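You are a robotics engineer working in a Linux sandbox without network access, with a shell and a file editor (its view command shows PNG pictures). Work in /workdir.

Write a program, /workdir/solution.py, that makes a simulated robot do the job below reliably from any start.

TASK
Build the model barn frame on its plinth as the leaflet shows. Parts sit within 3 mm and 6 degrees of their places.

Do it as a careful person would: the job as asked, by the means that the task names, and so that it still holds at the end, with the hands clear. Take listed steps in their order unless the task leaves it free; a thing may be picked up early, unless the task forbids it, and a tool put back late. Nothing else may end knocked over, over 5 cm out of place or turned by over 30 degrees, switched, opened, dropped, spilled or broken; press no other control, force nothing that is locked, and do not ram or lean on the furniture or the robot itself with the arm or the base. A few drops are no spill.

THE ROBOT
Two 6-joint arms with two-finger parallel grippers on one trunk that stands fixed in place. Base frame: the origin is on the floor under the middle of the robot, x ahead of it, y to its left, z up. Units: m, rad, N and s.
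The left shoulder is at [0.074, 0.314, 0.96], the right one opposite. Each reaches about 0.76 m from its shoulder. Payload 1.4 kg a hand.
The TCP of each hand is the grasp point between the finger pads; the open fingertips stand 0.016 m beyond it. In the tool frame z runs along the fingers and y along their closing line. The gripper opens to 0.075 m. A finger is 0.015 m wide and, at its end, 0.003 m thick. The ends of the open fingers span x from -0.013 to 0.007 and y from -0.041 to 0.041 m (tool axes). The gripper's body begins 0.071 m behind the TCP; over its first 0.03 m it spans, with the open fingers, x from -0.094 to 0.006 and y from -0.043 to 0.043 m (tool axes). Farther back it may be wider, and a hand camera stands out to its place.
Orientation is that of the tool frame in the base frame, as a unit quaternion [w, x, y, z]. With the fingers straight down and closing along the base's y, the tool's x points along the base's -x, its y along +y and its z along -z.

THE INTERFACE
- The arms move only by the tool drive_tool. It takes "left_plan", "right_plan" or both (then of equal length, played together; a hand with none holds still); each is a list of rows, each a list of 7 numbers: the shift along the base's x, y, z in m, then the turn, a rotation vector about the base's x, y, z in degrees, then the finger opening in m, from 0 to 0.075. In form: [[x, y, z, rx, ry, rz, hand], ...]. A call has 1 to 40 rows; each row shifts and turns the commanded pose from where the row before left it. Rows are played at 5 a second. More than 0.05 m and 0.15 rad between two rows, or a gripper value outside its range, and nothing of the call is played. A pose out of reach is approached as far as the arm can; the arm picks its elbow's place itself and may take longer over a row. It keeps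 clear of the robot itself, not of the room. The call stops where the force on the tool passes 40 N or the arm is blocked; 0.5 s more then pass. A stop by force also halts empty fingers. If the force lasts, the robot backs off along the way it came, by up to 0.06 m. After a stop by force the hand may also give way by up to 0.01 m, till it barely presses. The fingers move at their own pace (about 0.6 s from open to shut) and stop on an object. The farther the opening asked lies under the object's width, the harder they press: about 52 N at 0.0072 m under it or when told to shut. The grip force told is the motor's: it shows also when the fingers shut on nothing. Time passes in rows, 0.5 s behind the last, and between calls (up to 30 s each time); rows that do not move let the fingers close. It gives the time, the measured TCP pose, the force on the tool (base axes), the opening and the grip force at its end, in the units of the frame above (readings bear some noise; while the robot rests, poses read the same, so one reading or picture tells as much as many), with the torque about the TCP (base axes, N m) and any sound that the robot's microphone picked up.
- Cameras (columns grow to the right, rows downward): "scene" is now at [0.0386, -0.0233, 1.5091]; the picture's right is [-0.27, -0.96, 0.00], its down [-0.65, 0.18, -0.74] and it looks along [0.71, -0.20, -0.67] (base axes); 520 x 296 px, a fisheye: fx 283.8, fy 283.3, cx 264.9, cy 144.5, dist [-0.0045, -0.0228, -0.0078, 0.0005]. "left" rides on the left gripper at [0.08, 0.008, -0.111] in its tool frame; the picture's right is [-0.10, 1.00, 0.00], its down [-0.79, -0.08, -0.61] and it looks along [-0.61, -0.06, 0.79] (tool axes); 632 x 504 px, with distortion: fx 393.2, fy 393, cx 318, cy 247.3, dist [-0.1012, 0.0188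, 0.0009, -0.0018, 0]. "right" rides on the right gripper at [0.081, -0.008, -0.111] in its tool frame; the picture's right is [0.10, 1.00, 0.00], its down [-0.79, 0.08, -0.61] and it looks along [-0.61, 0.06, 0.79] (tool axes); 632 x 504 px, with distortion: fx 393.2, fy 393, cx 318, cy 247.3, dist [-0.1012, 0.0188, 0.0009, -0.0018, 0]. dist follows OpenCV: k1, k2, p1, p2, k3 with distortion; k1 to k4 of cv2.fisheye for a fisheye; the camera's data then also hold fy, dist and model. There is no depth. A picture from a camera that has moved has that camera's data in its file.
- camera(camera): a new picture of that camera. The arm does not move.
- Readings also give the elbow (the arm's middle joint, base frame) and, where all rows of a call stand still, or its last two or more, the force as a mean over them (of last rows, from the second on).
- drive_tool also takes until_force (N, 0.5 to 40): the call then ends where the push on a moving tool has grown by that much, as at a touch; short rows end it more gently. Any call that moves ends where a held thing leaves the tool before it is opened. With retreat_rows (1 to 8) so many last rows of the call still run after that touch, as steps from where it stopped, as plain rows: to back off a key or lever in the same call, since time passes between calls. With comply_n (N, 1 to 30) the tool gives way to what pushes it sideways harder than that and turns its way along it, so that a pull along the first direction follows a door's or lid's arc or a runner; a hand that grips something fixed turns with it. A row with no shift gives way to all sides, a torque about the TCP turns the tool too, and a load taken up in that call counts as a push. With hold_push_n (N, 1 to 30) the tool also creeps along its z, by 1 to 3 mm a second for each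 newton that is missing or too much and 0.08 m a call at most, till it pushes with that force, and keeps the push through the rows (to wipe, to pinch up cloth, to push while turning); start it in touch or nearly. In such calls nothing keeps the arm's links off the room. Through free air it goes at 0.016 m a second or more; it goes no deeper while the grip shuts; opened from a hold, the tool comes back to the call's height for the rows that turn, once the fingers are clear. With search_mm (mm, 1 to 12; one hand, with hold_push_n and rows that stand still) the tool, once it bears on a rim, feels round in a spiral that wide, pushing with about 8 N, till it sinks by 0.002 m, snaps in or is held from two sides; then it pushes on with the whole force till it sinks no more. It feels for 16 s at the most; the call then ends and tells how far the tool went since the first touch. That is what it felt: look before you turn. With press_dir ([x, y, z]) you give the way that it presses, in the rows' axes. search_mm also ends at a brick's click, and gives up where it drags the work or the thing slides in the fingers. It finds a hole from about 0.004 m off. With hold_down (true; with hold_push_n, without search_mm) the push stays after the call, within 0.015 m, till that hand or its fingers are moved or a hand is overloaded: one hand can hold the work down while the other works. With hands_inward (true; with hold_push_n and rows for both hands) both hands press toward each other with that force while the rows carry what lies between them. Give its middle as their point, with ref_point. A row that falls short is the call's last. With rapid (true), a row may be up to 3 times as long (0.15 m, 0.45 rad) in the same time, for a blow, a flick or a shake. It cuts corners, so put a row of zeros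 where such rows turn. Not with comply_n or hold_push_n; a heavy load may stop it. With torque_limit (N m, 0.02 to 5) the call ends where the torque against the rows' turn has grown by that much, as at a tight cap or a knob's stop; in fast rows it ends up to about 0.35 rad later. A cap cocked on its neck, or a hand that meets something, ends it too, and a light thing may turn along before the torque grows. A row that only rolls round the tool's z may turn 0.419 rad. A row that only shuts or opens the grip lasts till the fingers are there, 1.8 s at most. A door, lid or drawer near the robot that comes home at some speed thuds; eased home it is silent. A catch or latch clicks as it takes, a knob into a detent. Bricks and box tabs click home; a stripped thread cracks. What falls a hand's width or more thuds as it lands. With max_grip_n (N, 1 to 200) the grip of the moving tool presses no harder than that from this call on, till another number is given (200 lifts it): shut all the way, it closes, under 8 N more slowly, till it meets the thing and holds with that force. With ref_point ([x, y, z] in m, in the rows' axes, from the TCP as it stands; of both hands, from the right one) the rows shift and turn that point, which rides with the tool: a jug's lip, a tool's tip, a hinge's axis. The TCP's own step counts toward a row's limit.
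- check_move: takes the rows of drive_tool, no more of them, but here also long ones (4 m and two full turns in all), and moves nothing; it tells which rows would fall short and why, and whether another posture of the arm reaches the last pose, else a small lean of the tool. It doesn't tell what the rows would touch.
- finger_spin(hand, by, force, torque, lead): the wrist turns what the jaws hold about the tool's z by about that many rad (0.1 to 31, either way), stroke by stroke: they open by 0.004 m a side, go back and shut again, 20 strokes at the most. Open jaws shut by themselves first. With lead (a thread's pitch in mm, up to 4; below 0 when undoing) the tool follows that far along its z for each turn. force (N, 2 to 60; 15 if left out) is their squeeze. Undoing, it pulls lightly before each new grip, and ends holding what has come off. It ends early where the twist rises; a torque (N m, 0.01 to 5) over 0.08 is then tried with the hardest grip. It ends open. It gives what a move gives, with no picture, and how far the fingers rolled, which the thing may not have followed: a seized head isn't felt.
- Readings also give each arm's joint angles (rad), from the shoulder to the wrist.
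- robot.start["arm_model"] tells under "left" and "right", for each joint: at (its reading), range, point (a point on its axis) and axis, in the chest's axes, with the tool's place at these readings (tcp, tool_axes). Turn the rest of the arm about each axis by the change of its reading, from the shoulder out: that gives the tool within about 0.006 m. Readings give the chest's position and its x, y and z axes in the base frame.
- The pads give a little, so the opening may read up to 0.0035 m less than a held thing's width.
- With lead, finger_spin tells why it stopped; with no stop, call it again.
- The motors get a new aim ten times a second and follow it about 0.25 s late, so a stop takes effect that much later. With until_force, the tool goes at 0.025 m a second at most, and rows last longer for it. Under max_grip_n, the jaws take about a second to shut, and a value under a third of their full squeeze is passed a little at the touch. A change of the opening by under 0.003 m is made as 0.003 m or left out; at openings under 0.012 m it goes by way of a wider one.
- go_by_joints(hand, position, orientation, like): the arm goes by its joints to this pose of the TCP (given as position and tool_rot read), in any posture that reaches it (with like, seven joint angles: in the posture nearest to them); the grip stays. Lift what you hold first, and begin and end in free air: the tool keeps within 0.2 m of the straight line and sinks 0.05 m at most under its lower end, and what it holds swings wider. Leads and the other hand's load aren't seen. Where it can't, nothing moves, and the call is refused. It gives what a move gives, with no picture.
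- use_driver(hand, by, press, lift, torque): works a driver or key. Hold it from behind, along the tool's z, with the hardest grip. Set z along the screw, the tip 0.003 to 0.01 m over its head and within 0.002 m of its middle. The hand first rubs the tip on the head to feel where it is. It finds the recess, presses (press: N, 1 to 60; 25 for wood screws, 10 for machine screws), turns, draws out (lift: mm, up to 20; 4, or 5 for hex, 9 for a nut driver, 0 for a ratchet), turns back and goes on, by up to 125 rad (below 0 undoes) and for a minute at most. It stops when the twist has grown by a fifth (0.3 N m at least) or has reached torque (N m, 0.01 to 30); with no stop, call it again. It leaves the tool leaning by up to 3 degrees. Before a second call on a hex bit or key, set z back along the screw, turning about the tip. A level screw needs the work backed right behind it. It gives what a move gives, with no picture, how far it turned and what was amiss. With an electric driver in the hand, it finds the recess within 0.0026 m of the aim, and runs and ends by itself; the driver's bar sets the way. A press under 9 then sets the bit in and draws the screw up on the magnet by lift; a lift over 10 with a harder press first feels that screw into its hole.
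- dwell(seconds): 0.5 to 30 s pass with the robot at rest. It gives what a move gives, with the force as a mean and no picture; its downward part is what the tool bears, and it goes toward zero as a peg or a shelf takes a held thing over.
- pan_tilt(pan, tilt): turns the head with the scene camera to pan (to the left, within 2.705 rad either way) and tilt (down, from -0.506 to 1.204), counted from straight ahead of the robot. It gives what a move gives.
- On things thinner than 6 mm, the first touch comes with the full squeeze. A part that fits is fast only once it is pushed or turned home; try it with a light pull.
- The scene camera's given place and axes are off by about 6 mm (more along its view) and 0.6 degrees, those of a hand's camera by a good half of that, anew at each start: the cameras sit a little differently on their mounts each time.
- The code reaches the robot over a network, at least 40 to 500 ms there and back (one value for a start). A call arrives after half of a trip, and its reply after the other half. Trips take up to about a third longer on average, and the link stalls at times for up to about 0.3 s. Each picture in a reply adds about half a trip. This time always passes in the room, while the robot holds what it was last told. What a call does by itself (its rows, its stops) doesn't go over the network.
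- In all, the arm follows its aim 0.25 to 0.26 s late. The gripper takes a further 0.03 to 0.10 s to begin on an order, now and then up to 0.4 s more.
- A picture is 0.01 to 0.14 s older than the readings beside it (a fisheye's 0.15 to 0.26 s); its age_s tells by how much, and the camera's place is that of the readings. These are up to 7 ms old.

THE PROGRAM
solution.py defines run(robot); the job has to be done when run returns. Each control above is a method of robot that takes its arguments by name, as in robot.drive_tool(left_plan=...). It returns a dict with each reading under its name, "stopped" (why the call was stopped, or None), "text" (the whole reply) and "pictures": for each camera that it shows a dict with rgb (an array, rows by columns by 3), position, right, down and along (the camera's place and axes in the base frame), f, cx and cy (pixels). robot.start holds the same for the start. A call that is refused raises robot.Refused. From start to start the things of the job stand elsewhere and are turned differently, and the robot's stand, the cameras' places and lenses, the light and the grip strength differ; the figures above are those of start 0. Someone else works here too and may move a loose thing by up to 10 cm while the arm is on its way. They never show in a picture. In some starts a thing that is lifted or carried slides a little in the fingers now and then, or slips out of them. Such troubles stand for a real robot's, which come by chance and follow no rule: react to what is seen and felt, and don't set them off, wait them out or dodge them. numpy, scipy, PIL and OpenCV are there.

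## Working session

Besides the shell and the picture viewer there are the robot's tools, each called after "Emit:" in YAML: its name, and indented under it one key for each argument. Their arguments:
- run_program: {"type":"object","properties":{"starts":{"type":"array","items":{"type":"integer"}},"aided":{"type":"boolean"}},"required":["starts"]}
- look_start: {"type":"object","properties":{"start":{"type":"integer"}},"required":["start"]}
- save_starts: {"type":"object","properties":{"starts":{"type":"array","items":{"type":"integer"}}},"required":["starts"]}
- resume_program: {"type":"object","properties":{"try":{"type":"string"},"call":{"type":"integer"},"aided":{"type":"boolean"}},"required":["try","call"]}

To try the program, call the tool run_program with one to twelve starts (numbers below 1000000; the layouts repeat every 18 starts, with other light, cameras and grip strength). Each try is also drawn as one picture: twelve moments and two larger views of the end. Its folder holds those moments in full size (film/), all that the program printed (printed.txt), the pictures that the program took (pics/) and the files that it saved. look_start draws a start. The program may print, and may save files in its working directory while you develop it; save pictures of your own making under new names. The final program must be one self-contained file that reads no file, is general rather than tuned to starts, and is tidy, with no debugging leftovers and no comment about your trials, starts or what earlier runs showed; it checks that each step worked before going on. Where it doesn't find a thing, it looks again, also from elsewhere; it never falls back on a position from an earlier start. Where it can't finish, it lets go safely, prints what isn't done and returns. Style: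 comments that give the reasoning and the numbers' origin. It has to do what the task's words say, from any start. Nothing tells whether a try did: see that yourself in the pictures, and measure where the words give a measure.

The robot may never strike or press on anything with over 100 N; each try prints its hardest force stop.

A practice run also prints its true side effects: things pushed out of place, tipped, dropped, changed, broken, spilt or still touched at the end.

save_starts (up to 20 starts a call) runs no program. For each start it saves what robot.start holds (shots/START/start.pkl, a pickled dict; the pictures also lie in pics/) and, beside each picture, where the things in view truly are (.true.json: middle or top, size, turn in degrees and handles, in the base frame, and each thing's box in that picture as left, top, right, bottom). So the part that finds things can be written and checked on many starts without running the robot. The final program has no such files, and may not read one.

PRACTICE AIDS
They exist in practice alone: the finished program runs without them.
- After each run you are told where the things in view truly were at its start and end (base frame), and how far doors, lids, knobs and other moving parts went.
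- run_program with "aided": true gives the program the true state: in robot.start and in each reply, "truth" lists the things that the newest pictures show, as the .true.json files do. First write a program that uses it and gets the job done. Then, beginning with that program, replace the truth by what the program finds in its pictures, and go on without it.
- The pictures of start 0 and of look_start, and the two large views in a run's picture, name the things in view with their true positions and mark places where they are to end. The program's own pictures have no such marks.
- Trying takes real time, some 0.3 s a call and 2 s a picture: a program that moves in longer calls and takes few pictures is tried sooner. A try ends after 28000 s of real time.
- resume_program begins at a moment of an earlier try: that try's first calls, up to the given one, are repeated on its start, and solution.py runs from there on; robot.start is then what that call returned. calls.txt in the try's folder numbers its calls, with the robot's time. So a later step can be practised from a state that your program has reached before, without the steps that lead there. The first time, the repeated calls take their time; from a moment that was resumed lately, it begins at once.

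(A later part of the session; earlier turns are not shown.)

```bash
cd /workdir/prog; cat j_job.py
```

```text
# ---------------------------------------------------------------------------------------------------- the job

Seat = collections.namedtuple("Seat", "kind step place")
# One pick and put: the part's twin to take, the body to leave it on and its pose there, and the fingers' opening for
# taking and for leaving it.
Leg = collections.namedtuple("Leg", "cost part arm grip twin base place taking leaving")

# The leaflet's steps, as poses on the plinth (x, y, z in mm, quarter turns). The heights add up from the sockets' floor.
SEATS = [Seat(kind, step, shift(x * MM, y * MM, z * MM) @ turn(Z, quarter * np.pi / 2))
         for step, (kind, spots, z, quarter) in enumerate([
             ("post", SOCKETS, 14, 0), ("plate", [(0, -48), (0, 48)], 110, 0), ("truss", [(-96, 0), (0, 0), (96, 0)], 120, 1),
             ("purlin", [(0, -38), (0, 38)], 154, 0), ("ridge", [(0, 0)], 180, 0), ("lantern", [(0, 0)], 193, 0)])
         for x, y in spots]
# How far a part sinks from its first possible touch to its seat (mm).
DEPTH = {"post": 16, "plate": 19, "truss": 9, "purlin": 9, "ridge": 9, "lantern": 9}
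# Pegs, sockets and slots centre the other parts, but nothing locates these two lengthwise.
SLIDING = ("purlin", "ridge")
LEG_COST = 10
SLAB = Shape([(block(240, 140, 0, 14), STONE)], spacing=8 * MM)


class Job(Scene):
    def __init__(self, robot):
        super().__init__(robot)
        self.tries = collections.Counter()

    # ---- planning

    def efforts(self, kind, poses, grips=None):
        """The efforts of holding a part at each pose: an array by pose, arm, grip and twin."""
        grips = grips or GRIPS[kind]
        tools = np.asarray(poses)[:, None, None] @ twins(kind) @ np.array([grip.T for grip in grips])[:, None]
        return np.stack([self.effort(arm, tools) for arm in self.arms], 1) + [[grip.cost] for grip in grips]

    def room(self, arm, part, grip, T):
        """The widest useful opening with which the hand gets down round the part at T, or 0 if there is none."""
        obstacles = self.obstacles(part) + [(part.shape, T)]
        for opening in grip.width + np.array([16, 11, 7]) * MM:
            if all(clearance(arm.solids(shift(z=z) @ T @ grip.T, opening), obstacles, 1.5 * MM) >= 1.5 * MM
                   for z in (0, 0.015, 0.03)):
                return opening
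        return 0

    def stops(self, part):
        """Poses in which the part may be set down: on the table or the tray, where it is flat for 15 mm round."""
        relief = Relief(self.table, [body for body in self.things + self.scenery[1:] if body is not part])
        poses = []
        for axis, angle in RESTS[part.kind] * (1200 // len(RESTS[part.kind])):
            rest = turn(axis, angle * DEG)
            outline = carry(rest, part.shape.outline)
            low, high = outline.min(0), outline.max(0)
            T = shift(*RNG.uniform((0.2, -0.5), (0.65, 0.5))) @ turn(Z, RNG.uniform(0, 2 * np.pi))
            ground = carry(T, box(*(np.arange(low[k] - 0.015, high[k] + 0.017, 0.004) for k in (X, Y)), (0,)))
            heights = relief.heights[tuple(relief.cells(ground).T)]
            if np.ptp(heights) < 1 * MM and heights[0] < 0.01 and self.inset(carry(self.table.pose(), ground)).min() > 0.02:
                poses.append(self.table.pose() @ shift(z=heights[0] - low[Z]) @ T @ rest)
        return poses

    def plan(self, part, base, goals, stops=()):
        """The first leg of the cheapest chain of grips that takes the part to one of the goals on the base, if need be by
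        way of stops, where it is set down and taken anew. None if there is no such chain."""
        poses, grips, turns, openings = [part.pose(), *stops, *goals], GRIPS[part.kind], twins(part.kind), {}
        if part.parent in self.arms:
            grips = grips + [Grip(inv(part.T), part.parent.width, 0)]
        table = self.efforts(part.kind, poses, grips).reshape(len(poses), -1, len(turns))
        if part.parent in self.arms:
            present = 0, (self.arms.index(part.parent) + 1) * len(grips) - 1, 0
            table[0], table[present], openings[present] = np.inf, 0, 0
        while True:
            # Costs to go, for ever more legs. Room for the hand is costly to check, so only the best chain's is.
            best, togo = table.min(2), [np.r_[np.full(len(stops) + 1, np.inf), np.zeros(len(goals))]]
            for _ in range(3):
                togo.append(LEG_COST + (best + (best + togo[-1][:, None]).min(0)).min(1))
            del togo[np.argmin([costs[0] for costs in togo]) + 1:]
            if togo[-1][0] == np.inf:
                return None
            chain, here = [], 0
            for rest in togo[-2::-1]:
                there, hold = np.unravel_index((best[here] + best + rest[:, None]).argmin(), best.shape)
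                chain += [(k, hold, table[k, hold].argmin()) for k in (here, there)]
                here = there
            unchecked = [link for link in chain if link not in openings]
            for k, hold, twin in unchecked:
                arm, grip = self.arms[hold // len(grips)], grips[hold % len(grips)]
                opening = openings[k, hold, twin] = self.room(arm, part, grip, poses[k] @ turns[twin])
                table[k, hold, twin] += 0.3 * (16 - (opening - grip.width) / MM) if opening else np.inf
            if not unchecked:
                (_, hold, take), (k, _, leave) = chain[:2]
                base = base if len(chain) == 2 else self.table
                return Leg(togo[-1][0], part, self.arms[hold // len(grips)], grips[hold % len(grips)], turns[take],
                           base, inv(base.pose()) @ poses[k] @ turns[leave], openings[chain[0]], openings[chain[1]])

    # ---- the plinth

    def plinth_cost(self, poses):
        """How hard the parts are to place with the plinth at each of the poses; 14 stands for a regrip."""
        total = 0
        for kind, _, place in self.open_seats():
            taking = self.efforts(kind, [part.pose() for part in self.parts if part.kind == kind]).min(3)
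            placing = self.efforts(kind, poses @ place).min(3)
            direct = np.minimum((taking + placing[:, None]).min((2, 3)), 14).mean(1)
            total = total + (direct + np.minimum(placing.min((1, 2)), 30) / 2) * (0.3 if kind == "post" else 1)
        return total

    def drag_plan(self):
        """The arms reach the roof only on a plinth that stands near, between the boards. Returns the leg that drags
        it there, or None if it stands well enough."""
        plinth, here = self.plinth, self.plinth.pose()
        others = [(body.shape, body.pose()) for body in self.things + self.scenery[1:] if not body.within(plinth)]
        boards = [(body.shape, body.pose()) for body in (self.rack, self.tray)]
        middle = (self.rack.middle() + self.tray.middle())[Y] / 2
        poses = [shift(x, middle + y, here[Z, 3]) @ turn(Z, heading(here) + a * DEG) for x in np.arange(0.32, 0.53, 0.015)
                 for y in np.arange(-0.09, 0.091, 0.015) for a in np.arange(-90, 90, 7.5)]
        poses = [T for T in poses if self.inset(carry(T, SLAB.outline)).min() > 0.008
                 and clearance([(SLAB, T)], boards, 0.015) >= 0.015]
        steps = np.array([offset(here, T) for T in [here] + poses])
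        cost = self.plinth_cost(np.array([here] + poses)) + 10 * norm(steps[:, :3], axis=1) + 2 * abs(steps[:, 5])
        cost[1:] += 5
        # On its way it keeps 5 mm from everything, or at least does not come closer than it is.
        gaps = [clearance([(SLAB, here)], [other], 6 * MM) - 1 * MM for other in others]
        for k in np.argsort(cost)[:(cost < cost[0]).sum()]:
            way = [nudged(here, steps[k] * f) for f in np.linspace(0, 1, 10)]
            if all(gap < -1 * MM or clearance([(SLAB, T) for T in way], [other], gap) >= gap for other, gap in zip(others, gaps)):
                holds = self.efforts("plinth", way[::3]).max(0)
                for side, index, turned in zip(*np.unravel_index(np.argsort(holds, None)[:np.isfinite(holds).sum()], holds.shape)):
                    arm, grip, twin = self.arms[side], GRIPS["plinth"][index], twins("plinth")[turned]
                    opening = min(self.room(arm, plinth, grip, T @ twin) for T in way[::3])
                    if opening:
                        return Leg(cost[k], plinth, arm, grip, twin, self.table, inv(self.table.pose()) @ way[-1], opening, opening)
        return None

    def drag(self, leg):
        """The plinth weighs about as much as a hand may lift, so it slides, gripped by a middle socket."""
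        arm, plinth = leg.arm, self.plinth
        self.reach(leg)
        self.close(leg, 60)
        held = inv(arm.pose()) @ plinth.pose()
        try:
            arm.haul(self.table.pose() @ leg.place @ inv(held))
        finally:
            T = inv(self.table.pose()) @ arm.pose() @ held
            plinth.attach(self.table, shift(*T[:2, 3]) @ turn(Z, heading(T)), spread((4, 4, 0), (0, 0, 2)))
        arm.grip(leg.leaving)
        arm.line(self.above(arm, arm.pose(), 0.05))
        self.watch(arm, plinth)

    # ---- handling

    def above(self, arm, T, wanted):
        """T, raised by as much of the wanted height as the arm reaches."""
        for z in np.linspace(wanted, 0, 8):
            if arm.solve(shift(z=z) @ T)[1] > 0.04:
                break
        return shift(z=z) @ T

    def reach(self, leg):
        """Bring the open fingers round the part: first 6 mm over its top, until the picture shows them in line."""
        arm, part = leg.arm, leg.part
        planned = part.pose() @ leg.twin @ leg.grip.T
        self.attempt = arm, planned

        def tool():
            T = part.pose() @ leg.twin @ leg.grip.T
            if norm(offset(planned, T) * [1, 1, 1, 0.1, 0.1, 0.1]) > 0.025:
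                raise Setback(f"the {part.kind} lies otherwise than it seemed")
            return T

        top = carry(part.pose(), part.shape.outline)[:, Z].max()
        rise = np.clip(top + 6 * MM - carry(planned, [0, 0, 0.018])[Z], 0.012, 0.06)
        arm.opening = leg.taking
        self.travel(arm, self.above(arm, planned, rise + 0.04))
        self.watch(arm, part)
        for attempt in range(3):
            for _ in range(3):
                arm.creep(self.above(arm, tool(), rise))
                self.watch(arm, part)
                if norm(offset(arm.pose(), tool())[:2]) < 2 * MM:
                    break
            arm.line(tool())
            self.watch(arm, part)
            miss = offset(arm.pose(), tool())
            if max(norm(miss[:2]) - 1 * MM, abs(miss[Z])) < (2.6 + 0.7 * attempt) * MM:
                return
            arm.line(self.above(arm, tool(), rise))
        raise Setback(f"the fingers did not get round the {part.kind}")

    def close(self, leg, force):
        leg.arm.grip(0, force)
        if abs(leg.arm.width - leg.grip.width) > 4 * MM:
            leg.part.misses = 2
            raise Setback(f"the grip missed the {leg.part.kind}")

    def pick(self, leg):
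        arm, part = leg.arm, leg.part
        self.reach(leg)
        self.close(leg, 40)
        # The fingers centre the part and square it to their faces.
        ideal = inv(leg.grip.T)
        step = offset(ideal, inv(arm.pose()) @ part.pose() @ leg.twin)
        part.attach(arm, nudged(ideal, step * [1, 0, 1, 0, 1, 0]), spread((0.7, 0.2, 0.7), (1, 0.7, 0.7)), PINCH)
        arm.held = part
        arm.line(self.above(arm, arm.pose(), 0.035))
        self.watch(arm, part)

    def pressed_pose(self, arm, base):
        """The held part's pose on the base while the hand presses it down. A few newtons make the frame lean by up to
        5 mm and the arm's gears change sides; all that springs back, so nothing else is kept of this picture."""
        before = self.world.save()
        self.roof.loosen(spread((3, 3, 0.3), (0, 0, 0.7)))
        for post in self.parts:
            post.loosen(spread(0, (1.5, 1.5, 0)) * (post.parent is self.plinth))
        arm.loosen(np.r_[np.full(6, 0.3 * DEG), np.zeros(18)])
        arm.held.loosen(spread((0.5, 0.1, 0.5), (1, 1, 0.5)), PINCH)
        self.look(arm)
        T = inv(base.pose()) @ arm.held.pose()
        self.world.restore(before)
        return T

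    def put(self, leg):
        """Set the held part down on the base: hover until the picture shows it in line, lower it, and let go only
        when the picture shows it home."""
        arm, part, base, place = leg.arm, leg.part, leg.base, leg.place
        seating, corners = base is not self.table, box(*zip(part.shape.low, part.shape.high))
        feet = corners[np.argsort(carry(place, corners)[:, Z])[:4]]
        hover, bias = ((DEPTH[part.kind] + 6) if seating else 15) * MM, np.zeros(3)
        lengthwise, watched = place[:3, X] * (seating and part.kind in SLIDING), (part, self.plinth) * seating
        self.attempt = arm, base.pose() @ place @ inv(part.T)

        def tool(z, aside=0):
            return base.pose() @ shift(*(bias + aside)[:2], z) @ place @ inv(part.T)

        def error(T):
            return carry(T, feet) - carry(place, feet)

        def lower():
            # The soft arm presses with about 1 N for each mm of extra aim, and its height scatters by 2 mm.
            # The picture tells a held part's height to 2 mm, while a part that is caught stands high by its whole depth.
            aside = 0
            for depth, slack in ((4, 1.5), (7, min(0.35 * DEPTH[part.kind], 4.5))):
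                arm.line(tool(-depth * MM, aside), 0.01, free=False)
                T = self.pressed_pose(arm, base)
                if max(error(T)[:, Z].mean(), error(T)[:, Z].max() - 1.5 * MM) < slack * MM:
                    return T, True
                aside = -error(T).mean(0)
            return T, False

        self.travel(arm, self.above(arm, tool(hover), 0.03))
        self.watch(arm, *watched)
        for attempt in range(5):
            for _ in range(4 if seating else 1):
                arm.creep(tool(hover))
                self.watch(arm, *watched)
                if norm((error(inv(base.pose()) @ part.pose()) - bias)[:, :2], axis=1).max() < 1.1 * MM:
                    break
            T, home = lower()
            along = error(T).mean(0) @ lengthwise
            if not seating or (home and abs(along) < (1 + 0.2 * attempt) * MM):
                break
            bias -= 0.5 * home * along * lengthwise
            arm.line(tool(hover))
        else:
            raise Setback(f"the {part.kind} does not go home")

        # Let go, it settles into its seat, and keeps only the offsets that the seat leaves free.
        step = np.r_[along * lengthwise, 0, 0, 0] if seating else offset(place, T) * [1, 1, 0, 0, 0, 1]
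        arm.grip(leg.leaving)
        arm.held = None
        part.attach(base, nudged(place, step), spread((0.7, 0.7, 0.5), 0.7) * (1 if seating else 2))
        arm.line(self.above(arm, arm.pose(), 0.055))
        self.watch(arm, part)
        if lengthwise.any():
            self.gauge([arm.camera.pose()[:3, 3]])

    def gauge(self, seen):
        """Look at the roof twice, and on until the ends of all its beams have been seen: the hand that lays a beam
        sees it end-on, and may have shifted the others."""
        beams = [part for part in self.parts if part.kind in SLIDING and part.parent is self.roof and not part.lost]
        while len(seen) < (5 if beams else 2):
            self.inspect(self.plinth.middle() + [0, 0, 0.14], seen)
            beams = [beam for beam in beams if beam.fit.ends < 6 or beam.fit.share < FAIR_SHARE]

    def recover(self, setback):
        """Note a part that has gone, open a hand that holds none, and get clear upward."""
        print("Setback:", setback)
        attempt, self.attempt = self.attempt, None
        self.failures += [attempt] * bool(attempt)
        for arm in self.arms:
            part = arm.held
            if part and arm.width < 4 * MM:
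                part.attach(self.table, shift(*carry(inv(self.table.pose()), part.middle())[:2]), spread(0, 0))
                arm.held, part.lost = None, True
            with contextlib.suppress(Setback):
                if not arm.held and arm.opening == 0:
                    arm.grip(arm.width + 14 * MM)
                if attempt and attempt[0] is arm:
                    arm.line(self.above(arm, arm.pose(), 0.04))

    # ---- the order of work

    def occupant(self, seat, slack):
        """The part that sits in a seat, to the task's 3 mm and 6 degrees times the slack."""
        for part in self.parts:
            if part.kind == seat.kind and not part.lost and part.parent not in self.arms:
                for T in self.plinth.pose() @ seat.place @ twins(part.kind):
                    apart = norm(part.middle() - carry(T, part.shape.middle)) / (3 * MM)
                    if max(apart, norm(offset(T, part.pose())[3:]) / (6 * DEG)) < slack:
                        return part
        return None

    def occupants(self):
        """A part that was just placed has to sit well within the tolerance, or it is placed again, though not for
        ever. One that bears well seated parts cannot be far off, whatever the pictures make of it."""
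        found, top = [], None
        for seat in SEATS[::-1]:
            part = self.occupant(seat, 2)
            if part and top in (None, seat.step):
                part = self.occupant(seat, min(0.55 + 0.15 * self.tries[part], 1) if part.kind in SLIDING else 0.9)
                top = seat.step if part else top
            found.insert(0, part)
        return found

    def open_seats(self):
        return [seat for seat, part in zip(SEATS, self.occupants()) if not part]

    def confirm(self):
        """Make sure of all that pictures have missed: the boards first, since what stands on them goes with them."""
        for body in sorted(self.things, key=lambda body: body in self.parts):
            if (body.lost or body.misses >= 2) and body.parent not in self.arms:
                self.verify(body)

    def next_leg(self):
        """The leg to go next, or None when all seats are filled."""
        placed, seats = self.occupants(), self.open_seats()
        if not seats:
            return None
        loose = [part for part in self.parts if part not in placed]
        kind = seats[0].kind
        # Far seats first, so that the camera need not look past what is built.
        near = shoulder(1 if kind in ("post", "truss") else -1)
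        base, places = self.plinth if kind == "post" else self.roof, [seat.place for seat in seats if seat.kind == kind]
        if kind == "lantern":
            base, places = placed[-2], [inv(SEATS[-2].place) @ SEATS[-1].place]
        goals = sorted((base.pose() @ place for place in places), key=lambda T: -norm((T[:3, 3] - near)[:2]))

        # What is in a hand comes first, then what lies astray on the plinth, from the top down.
        def astray(part):
            return (np.abs(carry(inv(self.plinth.pose()) @ part.pose(), part.shape.outline))[:, :2] < SLAB.high[:2]).all(1).any()

        urgent = [arm.held for arm in self.arms if arm.held] or sorted(filter(astray, loose), key=lambda p: -p.middle()[Z])[:1]
        choice = [part for part in urgent or loose if part.kind == kind and not (urgent and part.misses)]
        for stopping in (False, True):
            for targets in [goals] if urgent else [[goal] for goal in goals]:
                legs = [self.plan(part, base, targets, self.stops(part) if stopping or self.tries[part] > 1 else ())
                        for part in choice]
                legs = [leg for leg in legs if leg]
                if legs:
                    return min(legs, key=lambda leg: leg.cost + 20 * norm((leg.part.middle() - shoulder(leg.arm.side))[:2]))
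        leg = self.plan(urgent[0], self.table, self.stops(urgent[0])) if urgent else self.drag_plan()
        if not leg:
            raise Setback(f"no hand can bring a {kind} to its place")
        return leg

    def advance(self):
        """Do the next thing that is needed. Returns whether there was any."""
        self.attempt = None
        if not any(arm.held for arm in self.arms):
            self.confirm()
        leg = self.drag_plan() if self.tries[self.plinth] < 3 and set(self.tries) <= {self.plinth} else None
        leg = leg or self.next_leg()
        if leg:
            self.tries[leg.part] += 1
            if leg.part is self.plinth:
                self.drag(leg)
            else:
                if not leg.arm.held:
                    self.pick(leg)
                self.put(leg)
        return bool(leg)

    def orient(self):
        """The head sees the whole table at a tilt of 1.05 rad; if that picture misleads, others are tried."""
        for tilt in (1.05, 0.95, 1.15):
            try:
                self.survey(tilt)
                return self.confirm()
            except Setback as setback:
                self.recover(setback)
        raise Setback("the parts cannot all be found")

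    def build(self):
        self.orient()
        setbacks, checked = 0, False
        # 15 legs would do; the limits only end a job that gets nowhere.
        while setbacks < 20 and sum(self.tries.values()) < 60:
            try:
                if self.advance():
                    checked = False
                elif checked:
                    return
                else:
                    self.gauge([])
                    checked = True
            except Setback as setback:
                setbacks += 1
                self.recover(setback)
        raise Setback("too much has gone wrong")

    def withdraw(self):
        """Set down what a hand still holds, and take the hands away."""
        for arm in sorted(self.arms, key=lambda arm: arm.parked):
            for _ in range(3):
                try:
                    leg = arm.held and self.plan(arm.held, self.table, self.stops(arm.held))
                    if leg:
                        self.put(leg)
                    self.park(arm)
                    break
                except Setback as setback:
                    self.recover(setback)


def run(robot):
    job = Job(robot)
    try:
        job.build()
        print("The frame is built.")
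    except (Setback, robot.Refused) as reason:
        missing = collections.Counter(seat.kind for seat in (job.open_seats() if job.parts else SEATS))
        print(f"Not finished: {reason}. Not in place:", ", ".join(f"{count} x {kind}" for kind, count in missing.items()))
    job.withdraw()
```

```bash
cd /workdir/prog; cat z_dev.py; cat ../mk.sh; cat ../tr.py
```

```text
# ---- DEV
import pickle,sys,time,traceback,os,io
np.set_printoptions(suppress=True,linewidth=220,precision=1)
SNAPS=[]; REC=[]; JOB=[]
class Recorder:
    def __init__(s,robot): s.r=robot; s.start=robot.start; s.Refused=robot.Refused; s.log=[]; s.truth=robot.start.get('truth'); s.npic=0; REC[:]=[s]
    def __getattr__(s,name):
        def call(**kw):
            r=getattr(s.r,name)(**kw)
            e={k:v for k,v in r.items() if k!='pictures'}
            e['pictures']={c:{k:v for k,v in p.items() if k!='rgb'} for c,p in r.get('pictures',{}).items()}
            s.log.append((name,kw,e))
            if name=='camera': s.truth=r.get('truth'); s.npic+=1
            if 'sound' in r['text'] or 'hear' in r['text']: print('!SOUND',len(s.log),[l[:60] for l in r['text'].split('\n') if 'sound' in l or 'hear' in l])
            return {k:v for k,v in r.items() if k!='truth'}
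        return call
def rep(res): return ' '.join('%s:%d/%.2f'%(b.kind[:4],n,s) for b,(n,s,*_) in res.items() if n>40)
LAST={}
_obs=World.observe
def observe(self,view,bodies,scenery):
    res=_obs(self,view,bodies,scenery); LAST.update(res=res,bodies=bodies,scenery=scenery); return res
World.observe=observe
def snap(view,fits):
    r=REC[0]; c=list(r.log[-1][2]['pictures'])[0]
    SNAPS.append(dict(n=len(r.log),cam=c,eye=view.camera.pose(),things=[(b.kind,b.pose(),b.parent.kind if b.parent else None,tuple(fits.get(b,(0,0)))) for b in [*LAST['bodies'],*LAST['scenery']]]))
_look=Scene.look
def look(self,arm):
    f=sys._getframe(1); T=arm.pose(); Th=arm.held and arm.held.T
    tag='P' if f.f_code.co_name=='pressed_pose' else ' '
    while f.f_code.co_name in('watch','lower','pressed_pose'): f=f.f_back
    view=_look(self,arm); L=f.f_locals; out='%3d %s %-5s d%s'%(len(self.robot.log),arm.name[0]+tag,f.f_code.co_name[:5],offset(T,arm.pose())[:3]*1e3)
    res={b:(b.fit.count,b.fit.share) for b in LAST['bodies']}
    snap(view,res); part=L.get('part')
    if part is not None:
        if arm.held and 'place' in L:
            g=L['base'].pose()@L['place']; e=offset(g,part.pose()); out+=' err%s%s'%(e[:3]*1e3,e[3:]/DEG)
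        elif 'place' in L:
            e=offset(L['place'],inv(L['base'].pose())@part.pose()); out+=' SET%s%s'%(e[:3]*1e3,e[3:]/DEG)
        elif not arm.held and 'leg' in L:
            e=offset(part.pose()@L['leg'].twin@L['leg'].grip.T,arm.pose()); out+=' err%s%s'%(e[:3]*1e3,e[3:]/DEG)
        if tag=='P': out+=' roof%s'%(self.roof.T[:3,3]*1e3)
        if Th is not None and arm.held: e=offset(Th,arm.held.T); out+=' slip%s%s'%(e[:3]*1e3,e[3:]/DEG)
        out+=' %s:%d/%.2f'%(part.kind,*res.get(part,(0,0)))
    if f.f_code.co_name=='inspect':
        for b in self.parts:
            if b.parent.kind in('roof','ridge') and b.kind in SLIDING: out+=' %s@%.1f(%d)'%(b.kind,(inv(self.plinth.pose())@b.pose())[0,3]*1e3,b.fit.ends)
    low={b:v for b,v in res.items() if v[1]<.45}
    print(out,'low',rep(low)); return view
Scene.look=look
def traced(cls,name,say):
    f=getattr(cls,name)
    def g(self,*a,**k):
        t=time.process_time()
        try: r=f(self,*a,**k)
        except Setback as e: print('  x',name,e); raise
        s=say(self,r,*a,**k)
        if s: print(s,'(%.1fs)'%(time.process_time()-t))
        return r
    setattr(cls,name,g)
def pose_text(T): return '%s yaw %.0f up %s'%(T[:3,3]*1e3,heading(T)/DEG,np.round(T[2,:3],1))
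def leg_text(leg): return '%s %s cost %.1f pitch %.0f open %.0f/%.0f to %s %s'%(leg.part.kind,leg.arm.name,leg.cost,np.arccos(-leg.grip.T[2,2])/DEG,(leg.taking-leg.grip.width)*1e3,(leg.leaving-leg.grip.width)*1e3,pose_text(leg.base.pose()@leg.place),'STOP'*(leg.base.kind=='table'))
traced(Job,'next_leg',lambda s,r:r and 'LEG '+leg_text(r))
traced(Job,'drag_plan',lambda s,r:'DRAG from '+pose_text(s.plinth.pose())+(' '+leg_text(r) if r else ' none'))
traced(Scene,'guess',lambda s,r,b,*a,**k:'guess %s %s'%(b.kind,pose_text(b.pose())))
traced(Scene,'adopt',lambda s,r,b,*a,**k:'adopt %s %s %s'%(b.kind,r,pose_text(b.pose())))
traced(Scene,'verify',lambda s,r,b:'!verified %d %s %s'%(len(s.robot.log),b.kind,pose_text(b.pose())) if s.tries else 'verified %s %s'%(b.kind,pose_text(b.pose())))
_rec=Job.recover
def recover(self,s): print('!at',len(self.robot.log),end=' '); _rec(self,s)
Job.recover=recover
_init=Job.__init__
def init(self,robot): JOB[:]=[self]; _init(self,robot)
Job.__init__=init
_run=run
def run(robot):
    r=Recorder(robot); t=time.process_time(); out=io.StringIO()
    try:
        with contextlib.redirect_stdout(out): _run(r)
    except Exception as e:
        print('FAIL',repr(e)[:150],[(f.name,f.lineno) for f in traceback.extract_tb(e.__traceback__)])
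    finally:
        job=JOB[0]; text=out.getvalue()
        print(*[l.replace('Setback: ','')[:100] for l in text.split('\n') if l[:1]=='!' or l[:4] in('Setb','Look','Not ','The ')][:24],sep='\n')
        print('calls',len(r.log),'pics',r.npic,'legs',sum(job.tries.values()),'cpu %.0f'%(time.process_time()-t))
        if not os.environ.get('REPLAY'):
            open('log.txt','w').write(text); pickle.dump((r.start,r.log,SNAPS),open('log.pkl','wb'))
        else: LAST['text']=text
#!/bin/bash
cd /workdir; cat prog/[a-y]_*.py > solution.py; [ "$1" = final ] || cat prog/z_dev.py >> solution.py; python3 -m py_compile solution.py
# true errors on the plinth from the last truth of aided runs
import sys,glob,pickle,numpy as np
np.set_printoptions(suppress=True,precision=1,linewidth=200)
NOM={'barn post':[(x,y,71.5) for x in(-96,0,96) for y in(-48,48)],'wall plate':[(0,-48,115),(0,48,115)],'roof truss':[(x,0,154.5) for x in(-96,0,96)],'roof purlin':[(0,-38,162),(0,38,162)],'ridge beam':[(0,0,191)],'roof lantern':[(0,0,217.5)]}
for r in sys.argv[1:]:
    L=pickle.load(open(r+'/log.pkl','rb'))[1]; T=[e['truth'] for _,_,e in L if e.get('truth') and any(t['name']=='barn plinth' for t in e['truth'])][-1]
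    p=[t for t in T if t['name']=='barn plinth'][0]; a=np.radians(p['yaw']); R=np.array([[np.cos(a),np.sin(a),0],[-np.sin(a),np.cos(a),0],[0,0,1]]); print(r)
    for n,N in NOM.items():
        o=[]
        for t in T:
            if t['name']==n:
                c=R@(np.array(t['centre'])-[*p['centre'][:2],.74])*1e3; d=c-N; o.append(str(d[np.linalg.norm(d,axis=1).argmin()])+'t%d'%t['tilt'])
        print('  ',n,*o)
```

```bash
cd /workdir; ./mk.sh
```

```text
(no output)
```

Emit:
run_program:
  starts: [29,23,7,8,10,12,13,3]
  aided: true

```text
start 29: the program ran to its end; ended at 1062 s after 408 calls; force stops 0; side effects: none; picture: runs/019_start29/film.png
truly, at the start (base frame, m): barn plinth middle [0.487, 0.061, 0.755], turned -83.0 degrees; barn post middle [0.328, 0.365, 0.805], turned -90.0 degrees; barn post middle [0.328, 0.31, 0.805], turned -90.0 degrees; barn post middle [0.328, 0.255, 0.805], turned -90.0 degrees; barn post middle [0.376, 0.365, 0.805], turned -90.0 degrees; barn post middle [0.376, 0.31, 0.805], turned -90.0 degrees; barn post middle [0.376, 0.255, 0.805], turned -90.0 degrees; wall plate middle [0.44, -0.114, 0.762], turned 0.0 degrees; wall plate middle [0.44, -0.158, 0.762], turned 0.0 degrees; roof truss middle [0.44, 0.31, 0.782], turned -90.0 degrees; roof truss middle [0.495, 0.31, 0.782], turned -90.0 degrees; roof truss middle [0.55, 0.31, 0.782], turned -90.0 degrees; roof purlin middle [0.44, -0.2, 0.765], turned 0.0 degrees; roof purlin middle [0.44, -0.24, 0.765], turned 0.0 degrees; ridge beam middle [0.489, -0.312, 0.759], turned 22.0 degrees; roof lantern middle [0.306, -0.389, 0.754], turned 76.0 degrees
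truly, at the end (base frame, m): barn plinth middle [0.335, 0.043, 0.755], turned -91.0 degrees; barn post middle [0.383, 0.043, 0.811], turned 89.0 degrees; barn post middle [0.286, -0.052, 0.811], turned -1.0 degrees; barn post middle [0.288, 0.14, 0.811], turned 89.0 degrees; barn post middle [0.384, 0.139, 0.811], turned -91.0 degrees; barn post middle [0.287, 0.044, 0.811], turned -1.0 degrees; wall plate middle [0.287, 0.044, 0.855], turned 89.0 degrees; wall plate middle [0.383, 0.042, 0.855], turned 89.0 degrees; roof truss middle [0.334, -0.053, 0.894], turned 179.0 degrees; roof truss middle [0.335, 0.044, 0.894], turned 179.0 degrees; roof truss middle [0.336, 0.14, 0.894], turned 179.0 degrees; roof purlin middle [0.297, 0.044, 0.902], turned 89.0 degrees; roof purlin middle [0.373, 0.043, 0.902], turned 90.0 degrees; ridge beam middle [0.335, 0.043, 0.931], turned 90.0 degrees; roof lantern middle [0.306, -0.389, 0.754], turned 76.0 degrees; post and truss board middle [0.44, 0.31, 0.752], turned -90.0 degrees
!at 407 no hand can bring a post to its place
!at 407 no hand can bring a post to its place
!at 407 no hand can bring a post to its place
!at 407 no hand can bring a post to its place
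!at 407 no hand can bring a post to its place
!at 407 no hand can bring a post to its place
!at 407 no hand can bring a post to its place
!at 407 no hand can bring a post to its place
!at 407 no hand can bring a post to its place
!at 407 no hand can bring a post to its place
!at 407 no hand can bring a post to its place
!at 407 no hand can bring a post to its place
!at 407 no hand can bring a post to its place
!at 407 no hand can bring a post to its place
!at 407 no hand can bring a post to its place
!at 407 no hand can bring a post to its place
!at 407 no hand can bring a post to its place
!at 407 no hand can bring a post to its place
!at 407 no hand can bring a post to its place
!at 407 no hand can bring a post to its place
Not finished: too much has gone wrong. Not in place: 1 x post, 1 x lantern
calls 408 pics 151 legs 15 cpu 132

start 23: the program ran to its end; ended at 1257 s after 472 calls; force stops 0; side effects: none; picture: runs/019_start23/film.png
truly, at the start (base frame, m): barn plinth middle [0.508, 0.025, 0.755], turned 147.0 degrees; barn post middle [0.378, 0.315, 0.805], turned -90.0 degrees; barn post middle [0.378, 0.26, 0.805], turned -90.0 degrees; barn post middle [0.378, 0.205, 0.805], turned -90.0 degrees; barn post middle [0.426, 0.315, 0.805], turned -90.0 degrees; barn post middle [0.426, 0.26, 0.805], turned -90.0 degrees; barn post middle [0.426, 0.205, 0.805], turned -90.0 degrees; wall plate middle [0.49, -0.164, 0.762], turned 0.0 degrees; wall plate middle [0.49, -0.208, 0.762], turned 0.0 degrees; roof truss middle [0.49, 0.26, 0.782], turned -90.0 degrees; roof truss middle [0.545, 0.26, 0.782], turned -90.0 degrees; roof truss middle [0.6, 0.26, 0.782], turned -90.0 degrees; roof purlin middle [0.49, -0.25, 0.765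], turned 0.0 degrees; roof purlin middle [0.49, -0.29, 0.765], turned 0.0 degrees; ridge beam middle [0.49, -0.331, 0.768], turned 0.0 degrees; roof lantern middle [0.372, -0.436, 0.754], turned 149.0 degrees
truly, at the end (base frame, m): barn plinth middle [0.385, 0.003, 0.755], turned 87.0 degrees; barn post middle [0.428, -0.095, 0.811], turned 177.0 degrees; barn post middle [0.433, 0.001, 0.811], turned -93.0 degrees; barn post middle [0.332, -0.09, 0.811], turned 177.0 degrees; barn post middle [0.438, 0.097, 0.811], turned 87.0 degrees; barn post middle [0.337, 0.006, 0.811], turned -93.0 degrees; barn post middle [0.342, 0.102, 0.811], turned -93.0 degrees; wall plate middle [0.337, 0.006, 0.855], turned 87.0 degrees; wall plate middle [0.433, 0.001, 0.855], turned 87.0 degrees; roof truss middle [0.38, -0.093, 0.894], turned 176.0 degrees; roof truss middle [0.385, 0.004, 0.894], turned 177.0 degrees; roof truss middle [0.391, 0.1, 0.894], turned 177.0 degrees; roof purlin middle [0.348, 0.006, 0.902], turned 87.0 degrees; roof purlin middle [0.423, 0.002, 0.902], turned 87.0 degrees; ridge beam middle [0.385, 0.003, 0.931], turned 87.0 degrees; roof lantern middle [0.385, 0.004, 0.957], turned -93.0 degrees
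The frame is built.
calls 472 pics 170 legs 16 cpu 94

start 7: the program ran to its end; ended at 1071 s after 442 calls; force stops 0; side effects: none; picture: runs/019_start7/film.png
truly, at the start (base frame, m): barn plinth middle [0.61, 0.012, 0.755], turned -89.0 degrees; barn post middle [0.437, 0.32, 0.805], turned -94.0 degrees; barn post middle [0.433, 0.265, 0.805], turned -94.0 degrees; barn post middle [0.428, 0.211, 0.805], turned -94.0 degrees; barn post middle [0.485, 0.317, 0.805], turned -94.0 degrees; barn post middle [0.481, 0.262, 0.805], turned -94.0 degrees; barn post middle [0.476, 0.207, 0.805], turned -94.0 degrees; wall plate middle [0.547, -0.167, 0.762], turned 1.0 degrees; wall plate middle [0.548, -0.211, 0.762], turned 1.0 degrees; roof truss middle [0.544, 0.257, 0.782], turned -94.0 degrees; roof truss middle [0.599, 0.252, 0.782], turned -94.0 degrees; roof truss middle [0.654, 0.248, 0.782], turned -94.0 degrees; roof purlin middle [0.548, -0.253, 0.765], turned 1.0 degrees; roof purlin middle [0.549, -0.293, 0.765], turned 1.0 degrees; ridge beam middle [0.549, -0.334, 0.768], turned 1.0 degrees; roof lantern middle [0.475, -0.438, 0.754], turned 1.0 degrees
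truly, at the end (base frame, m): barn plinth middle [0.447, -0.008, 0.755], turned -89.0 degrees; barn post middle [0.495, -0.007, 0.811], turned -89.0 degrees; barn post middle [0.498, -0.103, 0.811], turned -89.0 degrees; barn post middle [0.402, -0.105, 0.811], turned -179.0 degrees; barn post middle [0.399, -0.009, 0.811], turned -89.0 degrees; barn post middle [0.493, 0.09, 0.811], turned -89.0 degrees; barn post middle [0.397, 0.087, 0.811], turned 91.0 degrees; wall plate middle [0.399, -0.009, 0.855], turned 91.0 degrees; wall plate middle [0.496, -0.006, 0.855], turned 91.0 degrees; roof truss middle [0.45, -0.104, 0.894], turned -179.0 degrees; roof truss middle [0.448, -0.008, 0.894], turned -179.0 degrees; roof truss middle [0.445, 0.089, 0.894], turned -178.0 degrees; roof purlin middle [0.41, -0.009, 0.902], turned 91.0 degrees; roof purlin middle [0.486, -0.007, 0.902], turned 91.0 degrees; ridge beam middle [0.448, -0.007, 0.931], turned 91.0 degrees; roof lantern middle [0.448, -0.006, 0.957], turned 92.0 degrees
The frame is built.
calls 442 pics 163 legs 16 cpu 88

start 8: the program ran to its end; ended at 1085 s after 445 calls; force stops 0; side effects: none; picture: runs/019_start8/film.png
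truly, at the start (base frame, m): barn plinth middle [0.474, 0.108, 0.755], turned -81.0 degrees; barn post middle [0.328, 0.407, 0.805], turned -85.0 degrees; barn post middle [0.333, 0.353, 0.805], turned -85.0 degrees; barn post middle [0.337, 0.298, 0.805], turned -85.0 degrees; barn post middle [0.376, 0.412, 0.805], turned -85.0 degrees; barn post middle [0.381, 0.357, 0.805], turned -85.0 degrees; barn post middle [0.385, 0.302, 0.805], turned -85.0 degrees; wall plate middle [0.41, -0.068, 0.762], turned 4.0 degrees; wall plate middle [0.412, -0.112, 0.762], turned 4.0 degrees; roof truss middle [0.444, 0.362, 0.782], turned -85.0 degrees; roof truss middle [0.499, 0.367, 0.782], turned -85.0 degrees; roof truss middle [0.554, 0.372, 0.782], turned -85.0 degrees; roof purlin middle [0.415, -0.154, 0.765], turned 4.0 degrees; roof purlin middle [0.417, -0.194, 0.765], turned 4.0 degrees; ridge beam middle [0.472, -0.258, 0.763], turned -18.0 degrees; roof lantern middle [0.333, -0.292, 0.772], turned -86.0 degrees
truly, at the end (base frame, m): barn plinth middle [0.335, 0.096, 0.755], turned -88.0 degrees; barn post middle [0.289, -0.002, 0.811], turned -179.0 degrees; barn post middle [0.383, 0.097, 0.811], turned 91.0 degrees; barn post middle [0.386, 0.001, 0.811], turned -89.0 degrees; barn post middle [0.284, 0.19, 0.811], turned 92.0 degrees; barn post middle [0.287, 0.094, 0.811], turned 91.0 degrees; barn post middle [0.381, 0.193, 0.811], turned -89.0 degrees; wall plate middle [0.287, 0.094, 0.855], turned 91.0 degrees; wall plate middle [0.384, 0.097, 0.855], turned 92.0 degrees; roof truss middle [0.338, 0.0, 0.894], turned -179.0 degrees; roof truss middle [0.335, 0.096, 0.894], turned -179.0 degrees; roof truss middle [0.333, 0.192, 0.894], turned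 -179.0 degrees; roof purlin middle [0.297, 0.095, 0.902], turned 92.0 degrees; roof purlin middle [0.373, 0.096, 0.902], turned 92.0 degrees; ridge beam middle [0.335, 0.094, 0.931], turned 92.0 degrees; roof lantern middle [0.335, 0.093, 0.957], turned 92.0 degrees
The frame is built.
calls 445 pics 161 legs 16 cpu 97

start 10: the program ran to its end; ended at 1062 s after 453 calls; force stops 0; side effects: none; picture: runs/019_start10/film.png
truly, at the start (base frame, m): barn plinth middle [0.592, 0.012, 0.755], turned -105.0 degrees; barn post middle [0.428, 0.315, 0.805], turned -90.0 degrees; barn post middle [0.428, 0.26, 0.805], turned -90.0 degrees; barn post middle [0.428, 0.205, 0.805], turned -90.0 degrees; barn post middle [0.476, 0.315, 0.805], turned -90.0 degrees; barn post middle [0.476, 0.26, 0.805], turned -90.0 degrees; barn post middle [0.476, 0.205, 0.805], turned -90.0 degrees; wall plate middle [0.54, -0.164, 0.762], turned 0.0 degrees; wall plate middle [0.54, -0.208, 0.762], turned 0.0 degrees; roof truss middle [0.54, 0.26, 0.782], turned -90.0 degrees; roof truss middle [0.595, 0.26, 0.782], turned -90.0 degrees; roof truss middle [0.65, 0.26, 0.782], turned -90.0 degrees; roof purlin middle [0.54, -0.25, 0.765], turned 0.0 degrees; roof purlin middle [0.54, -0.29, 0.765], turned 0.0 degrees; ridge beam middle [0.589, -0.352, 0.759], turned 180.0 degrees; roof lantern middle [0.565, -0.398, 0.772], turned -127.0 degrees
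truly, at the end (base frame, m): barn plinth middle [0.442, -0.007, 0.755], turned -90.0 degrees; barn post middle [0.489, -0.103, 0.811], turned -91.0 degrees; barn post middle [0.49, -0.007, 0.811], turned -90.0 degrees; barn post middle [0.393, -0.102, 0.811], turned 180.0 degrees; barn post middle [0.491, 0.089, 0.811], turned -91.0 degrees; barn post middle [0.394, -0.006, 0.811], turned -90.0 degrees; barn post middle [0.395, 0.09, 0.811], turned -90.0 degrees; wall plate middle [0.394, -0.007, 0.855], turned 89.0 degrees; wall plate middle [0.49, -0.007, 0.855], turned 90.0 degrees; roof truss middle [0.441, -0.103, 0.894], turned 179.0 degrees; roof truss middle [0.442, -0.007, 0.894], turned 180.0 degrees; roof truss middle [0.443, 0.089, 0.894], turned 180.0 degrees; roof purlin middle [0.404, -0.006, 0.902], turned 90.0 degrees; roof purlin middle [0.48, -0.007, 0.902], turned 90.0 degrees; ridge beam middle [0.442, -0.008, 0.931], turned -90.0 degrees; roof lantern middle [0.442, -0.008, 0.957], turned -90.0 degrees
The frame is built.
calls 453 pics 167 legs 16 cpu 92

start 12: the program ran to its end; ended at 1092 s after 503 calls; force stops 0; side effects: none; picture: runs/019_start12/film.png
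truly, at the start (base frame, m): barn plinth middle [0.515, 0.014, 0.755], turned -94.0 degrees; barn post middle [0.385, 0.317, 0.805], turned -87.0 degrees; barn post middle [0.388, 0.263, 0.805], turned -87.0 degrees; barn post middle [0.39, 0.208, 0.805], turned -87.0 degrees; barn post middle [0.433, 0.32, 0.805], turned -87.0 degrees; barn post middle [0.435, 0.265, 0.805], turned -87.0 degrees; barn post middle [0.438, 0.21, 0.805], turned -87.0 degrees; wall plate middle [0.484, -0.166, 0.762], turned -3.0 degrees; wall plate middle [0.481, -0.21, 0.762], turned -3.0 degrees; roof truss middle [0.499, 0.268, 0.782], turned -87.0 degrees; roof truss middle [0.554, 0.271, 0.782], turned -87.0 degrees; roof truss middle [0.609, 0.274, 0.782], turned -87.0 degrees; roof purlin middle [0.478, -0.252, 0.765], turned -3.0 degrees; roof purlin middle [0.476, -0.292, 0.765], turned -3.0 degrees; ridge beam middle [0.474, -0.333, 0.768], turned -3.0 degrees; roof lantern middle [0.471, -0.437, 0.754], turned 32.0 degrees
truly, at the end (base frame, m): barn plinth middle [0.397, 0.0, 0.755], turned -94.0 degrees; barn post middle [0.438, -0.1, 0.811], turned -94.0 degrees; barn post middle [0.445, -0.004, 0.811], turned -94.0 degrees; barn post middle [0.342, -0.092, 0.811], turned 176.0 degrees; barn post middle [0.452, 0.092, 0.811], turned 86.0 degrees; barn post middle [0.349, 0.003, 0.811], turned -94.0 degrees; barn post middle [0.356, 0.099, 0.811], turned -94.0 degrees; wall plate middle [0.349, 0.003, 0.855], turned 86.0 degrees; wall plate middle [0.445, -0.004, 0.855], turned 86.0 degrees; roof truss middle [0.39, -0.096, 0.894], turned 176.0 degrees; roof truss middle [0.397, 0.0, 0.894], turned 176.0 degrees; roof truss middle [0.404, 0.096, 0.894], turned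 176.0 degrees; roof purlin middle [0.359, 0.003, 0.902], turned 86.0 degrees; roof purlin middle [0.435, -0.003, 0.902], turned 86.0 degrees; ridge beam middle [0.397, -0.001, 0.931], turned 86.0 degrees; roof lantern middle [0.398, 0.0, 0.957], turned 86.0 degrees
The frame is built.
calls 503 pics 186 legs 17 cpu 100

start 13: the program ran to its end; ended at 1146 s after 510 calls; force stops 0; side effects: none; picture: runs/019_start13/film.png
truly, at the start (base frame, m): barn plinth middle [0.471, 0.072, 0.755], turned -91.0 degrees; barn post middle [0.343, 0.36, 0.805], turned -91.0 degrees; barn post middle [0.342, 0.305, 0.805], turned -91.0 degrees; barn post middle [0.341, 0.25, 0.805], turned -91.0 degrees; barn post middle [0.391, 0.359, 0.805], turned -91.0 degrees; barn post middle [0.39, 0.304, 0.805], turned -91.0 degrees; barn post middle [0.389, 0.249, 0.805], turned -91.0 degrees; wall plate middle [0.44, -0.114, 0.762], turned 0.0 degrees; wall plate middle [0.44, -0.158, 0.762], turned 0.0 degrees; roof truss middle [0.454, 0.303, 0.782], turned -91.0 degrees; roof truss middle [0.509, 0.302, 0.782], turned -91.0 degrees; roof truss middle [0.564, 0.301, 0.782], turned -91.0 degrees; roof purlin middle [0.44, -0.2, 0.765], turned 0.0 degrees; roof purlin middle [0.44, -0.24, 0.765], turned 0.0 degrees; ridge beam middle [0.44, -0.281, 0.768], turned 0.0 degrees; roof lantern middle [0.262, -0.359, 0.754], turned 113.0 degrees
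truly, at the end (base frame, m): barn plinth middle [0.332, 0.056, 0.755], turned -90.0 degrees; barn post middle [0.38, 0.055, 0.811], turned 90.0 degrees; barn post middle [0.379, -0.041, 0.811], turned 179.0 degrees; barn post middle [0.283, -0.04, 0.811], turned 0.0 degrees; barn post middle [0.284, 0.152, 0.811], turned 90.0 degrees; barn post middle [0.38, 0.151, 0.811], turned 90.0 degrees; barn post middle [0.284, 0.056, 0.811], turned 0.0 degrees; wall plate middle [0.283, 0.056, 0.855], turned 90.0 degrees; wall plate middle [0.38, 0.055, 0.855], turned 90.0 degrees; roof truss middle [0.331, -0.04, 0.894], turned 180.0 degrees; roof truss middle [0.332, 0.056, 0.894], turned 179.0 degrees; roof truss middle [0.333, 0.152, 0.894], turned 180.0 degrees; roof purlin middle [0.294, 0.056, 0.902], turned 90.0 degrees; roof purlin middle [0.37, 0.056, 0.902], turned 90.0 degrees; ridge beam middle [0.332, 0.056, 0.931], turned 90.0 degrees; roof lantern middle [0.332, 0.056, 0.957], turned -90.0 degrees
!at 457 the right arm stopped: stopped in row 2 (right hand): the arm was blocked (forearm on someth
!at 459 the right arm stopped: stopped in row 4 (right hand): the arm was blocked (forearm on someth
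The frame is built.
calls 510 pics 188 legs 20 cpu 106

start 3: the program ran to its end; ended at 1826 s after 378 calls; force stops 0; side effects: none; picture: runs/019_start3/film.png
truly, at the start (base frame, m): barn plinth middle [0.559, 0.012, 0.755], turned -76.0 degrees; barn post middle [0.437, 0.327, 0.805], turned -93.0 degrees; barn post middle [0.434, 0.272, 0.805], turned -93.0 degrees; barn post middle [0.431, 0.217, 0.805], turned -93.0 degrees; barn post middle [0.485, 0.325, 0.805], turned -93.0 degrees; barn post middle [0.482, 0.27, 0.805], turned -93.0 degrees; barn post middle [0.479, 0.215, 0.805], turned -93.0 degrees; wall plate middle [0.54, -0.164, 0.762], turned 0.0 degrees; wall plate middle [0.54, -0.208, 0.762], turned 0.0 degrees; roof truss middle [0.546, 0.266, 0.782], turned -93.0 degrees; roof truss middle [0.601, 0.263, 0.782], turned -93.0 degrees; roof truss middle [0.656, 0.26, 0.782], turned -93.0 degrees; roof purlin middle [0.54, -0.25, 0.765], turned 0.0 degrees; roof purlin middle [0.54, -0.29, 0.765], turned 0.0 degrees; ridge beam middle [0.54, -0.331, 0.768], turned 0.0 degrees; roof lantern middle [0.569, -0.403, 0.772], turned -96.0 degrees
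truly, at the end (base frame, m): barn plinth middle [0.559, 0.012, 0.755], turned -76.0 degrees; barn post middle [0.437, 0.327, 0.805], turned -93.0 degrees; barn post middle [0.434, 0.272, 0.805], turned -93.0 degrees; barn post middle [0.431, 0.217, 0.805], turned -93.0 degrees; barn post middle [0.485, 0.325, 0.805], turned -93.0 degrees; barn post middle [0.482, 0.27, 0.805], turned -93.0 degrees; barn post middle [0.479, 0.215, 0.805], turned -93.0 degrees; wall plate middle [0.54, -0.164, 0.762], turned 0.0 degrees; wall plate middle [0.54, -0.208, 0.762], turned 0.0 degrees; roof truss middle [0.546, 0.266, 0.782], turned -93.0 degrees; roof truss middle [0.601, 0.263, 0.782], turned -93.0 degrees; roof truss middle [0.656, 0.26, 0.782], turned -93.0 degrees; roof purlin middle [0.54, -0.25, 0.765], turned 0.0 degrees; roof purlin middle [0.54, -0.29, 0.765], turned 0.0 degrees; ridge beam middle [0.54, -0.331, 0.768], turned 0.0 degrees; roof lantern middle [0.569, -0.403, 0.772], turned -96.0 degrees
!at 41 the tray cannot be found
!at 60 the tray cannot be found
!at 78 the tray cannot be found
!at 95 the tray cannot be found
!at 112 the tray cannot be found
!at 129 the tray cannot be found
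!at 146 the tray cannot be found
!at 164 the tray cannot be found
!at 181 the tray cannot be found
!at 199 the tray cannot be found
!at 216 the tray cannot be found
!at 234 the tray cannot be found
!at 251 the tray cannot be found
!at 268 the tray cannot be found
!at 285 the tray cannot be found
!at 302 the tray cannot be found
!at 319 the tray cannot be found
!at 338 the tray cannot be found
!at 355 the tray cannot be found
!at 375 the tray cannot be found
Not finished: too much has gone wrong. Not in place: 6 x post, 2 x plate, 3 x truss, 2 x purlin, 1 x
calls 378 pics 171 legs 0 cpu 599
```

```bash
cd /workdir; python3 tr.py runs/019_start{29,23,7,8,10,12,13} | grep -v 'post\|plate\|truss'; echo; tail -32 runs/019_start29/log.txt | grep -v '^!\|^  x\|^DRAG\|^Setb' ; grep -v '^ *[0-9]' runs/019_start29/log.txt | head -50 | tail -28
```

```text
runs/019_start29
   roof purlin [-0.3 -0.   0. ]t0 [-0.7 -0.   0. ]t0
   ridge beam [0. 0. 0.]t0
   roof lantern [ 432.4  -21.5 -203.5]t87
runs/019_start23
   roof purlin [ 1.1 -0.9  0. ]t0 [ 1. -0.  0.]t0
   ridge beam [0. 0. 0.]t0
   roof lantern [ 1.   0.1 -0.5]t0
runs/019_start7
   roof purlin [0.4 1.  0. ]t0 [-0.3  1.   0. ]t0
   ridge beam [-1.  1.  0.]t0
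   roof lantern [-2.   1.  -0.5]t0
runs/019_start8
   roof purlin [-0.3 -0.   0. ]t0 [ 1.3 -0.   0. ]t0
   ridge beam [ 2.  -0.1  0. ]t0
   roof lantern [ 3.  -0.1 -0.5]t0
runs/019_start10
   roof purlin [-1.  0.  0.]t0 [ 0. -0.  0.]t0
   ridge beam [ 1. -0.  0.]t0
   roof lantern [ 1.  -0.  -0.5]t0
runs/019_start12
   roof purlin [-0.3 -0.1  0. ]t0 [0.3 0.1 0. ]t0
   ridge beam [1.  0.1 0. ]t0
   roof lantern [-0.1  1.  -0.5]t0
runs/019_start13
   roof purlin [-0. -0.  0.]t0 [ 0. -0.  0.]t0
   ridge beam [0. 0. 0.]t0
   roof lantern [ 0.   0.  -0.5]t0

Not finished: too much has gone wrong. Not in place: 1 x post, 1 x lantern
LEG post left cost 10.4 pitch 0 open 16/16 to [286.1  49.1 753.6] yaw -1 up [0. 0. 1.]  (0.0s)
LEG post left cost 10.3 pitch 0 open 16/16 to [287.4 145.1 753.6] yaw -91 up [-0.  0.  1.]  (0.0s)
LEG plate right cost 11.2 pitch 20 open 16/16 to [382.1  48.  849.6] yaw 89 up [ 0. -0.  1.]  (0.1s)
LEG plate right cost 10.7 pitch 10 open 16/16 to [286.1  49.3 849.6] yaw 89 up [ 0. -0.  1.]  (0.0s)
LEG truss left cost 11.2 pitch 20 open 16/16 to [333.1 -47.3 859.6] yaw 179 up [-0. -0.  1.]  (0.0s)
LEG truss left cost 10.8 pitch 10 open 16/16 to [334.3  48.7 859.6] yaw 179 up [ 0. -0.  1.]  (0.0s)
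LEG truss left cost 11.2 pitch 20 open 16/16 to [335.6 144.7 859.6] yaw 179 up [0. 0. 1.]  (0.0s)
LEG purlin right cost 11.4 pitch 20 open 16/16 to [372.4  48.2 893.7] yaw 89 up [-0.  0.  1.]  (0.0s)
LEG purlin right cost 10.9 pitch 10 open 16/16 to [296.6  49.  893.7] yaw 89 up [-0.  0.  1.]  (0.0s)
LEG ridge right cost 11.3 pitch 20 open 16/16 to [334.6  48.6 919.7] yaw 89 up [ 0. -0.  1.]  (0.0s)
  x next_leg no hand can bring a post to its place
!at 407 Setback: no hand can bring a post to its place
  x next_leg no hand can bring a post to its place
!at 407 Setback: no hand can bring a post to its place
  x next_leg no hand can bring a post to its place
!at 407 Setback: no hand can bring a post to its place
  x next_leg no hand can bring a post to its place
!at 407 Setback: no hand can bring a post to its place
  x next_leg no hand can bring a post to its place
!at 407 Setback: no hand can bring a post to its place
  x next_leg no hand can bring a post to its place
!at 407 Setback: no hand can bring a post to its place
  x next_leg no hand can bring a post to its place
!at 407 Setback: no hand can bring a post to its place
  x next_leg no hand can bring a post to its place
!at 407 Setback: no hand can bring a post to its place
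  x next_leg no hand can bring a post to its place
!at 407 Setback: no hand can bring a post to its place
```

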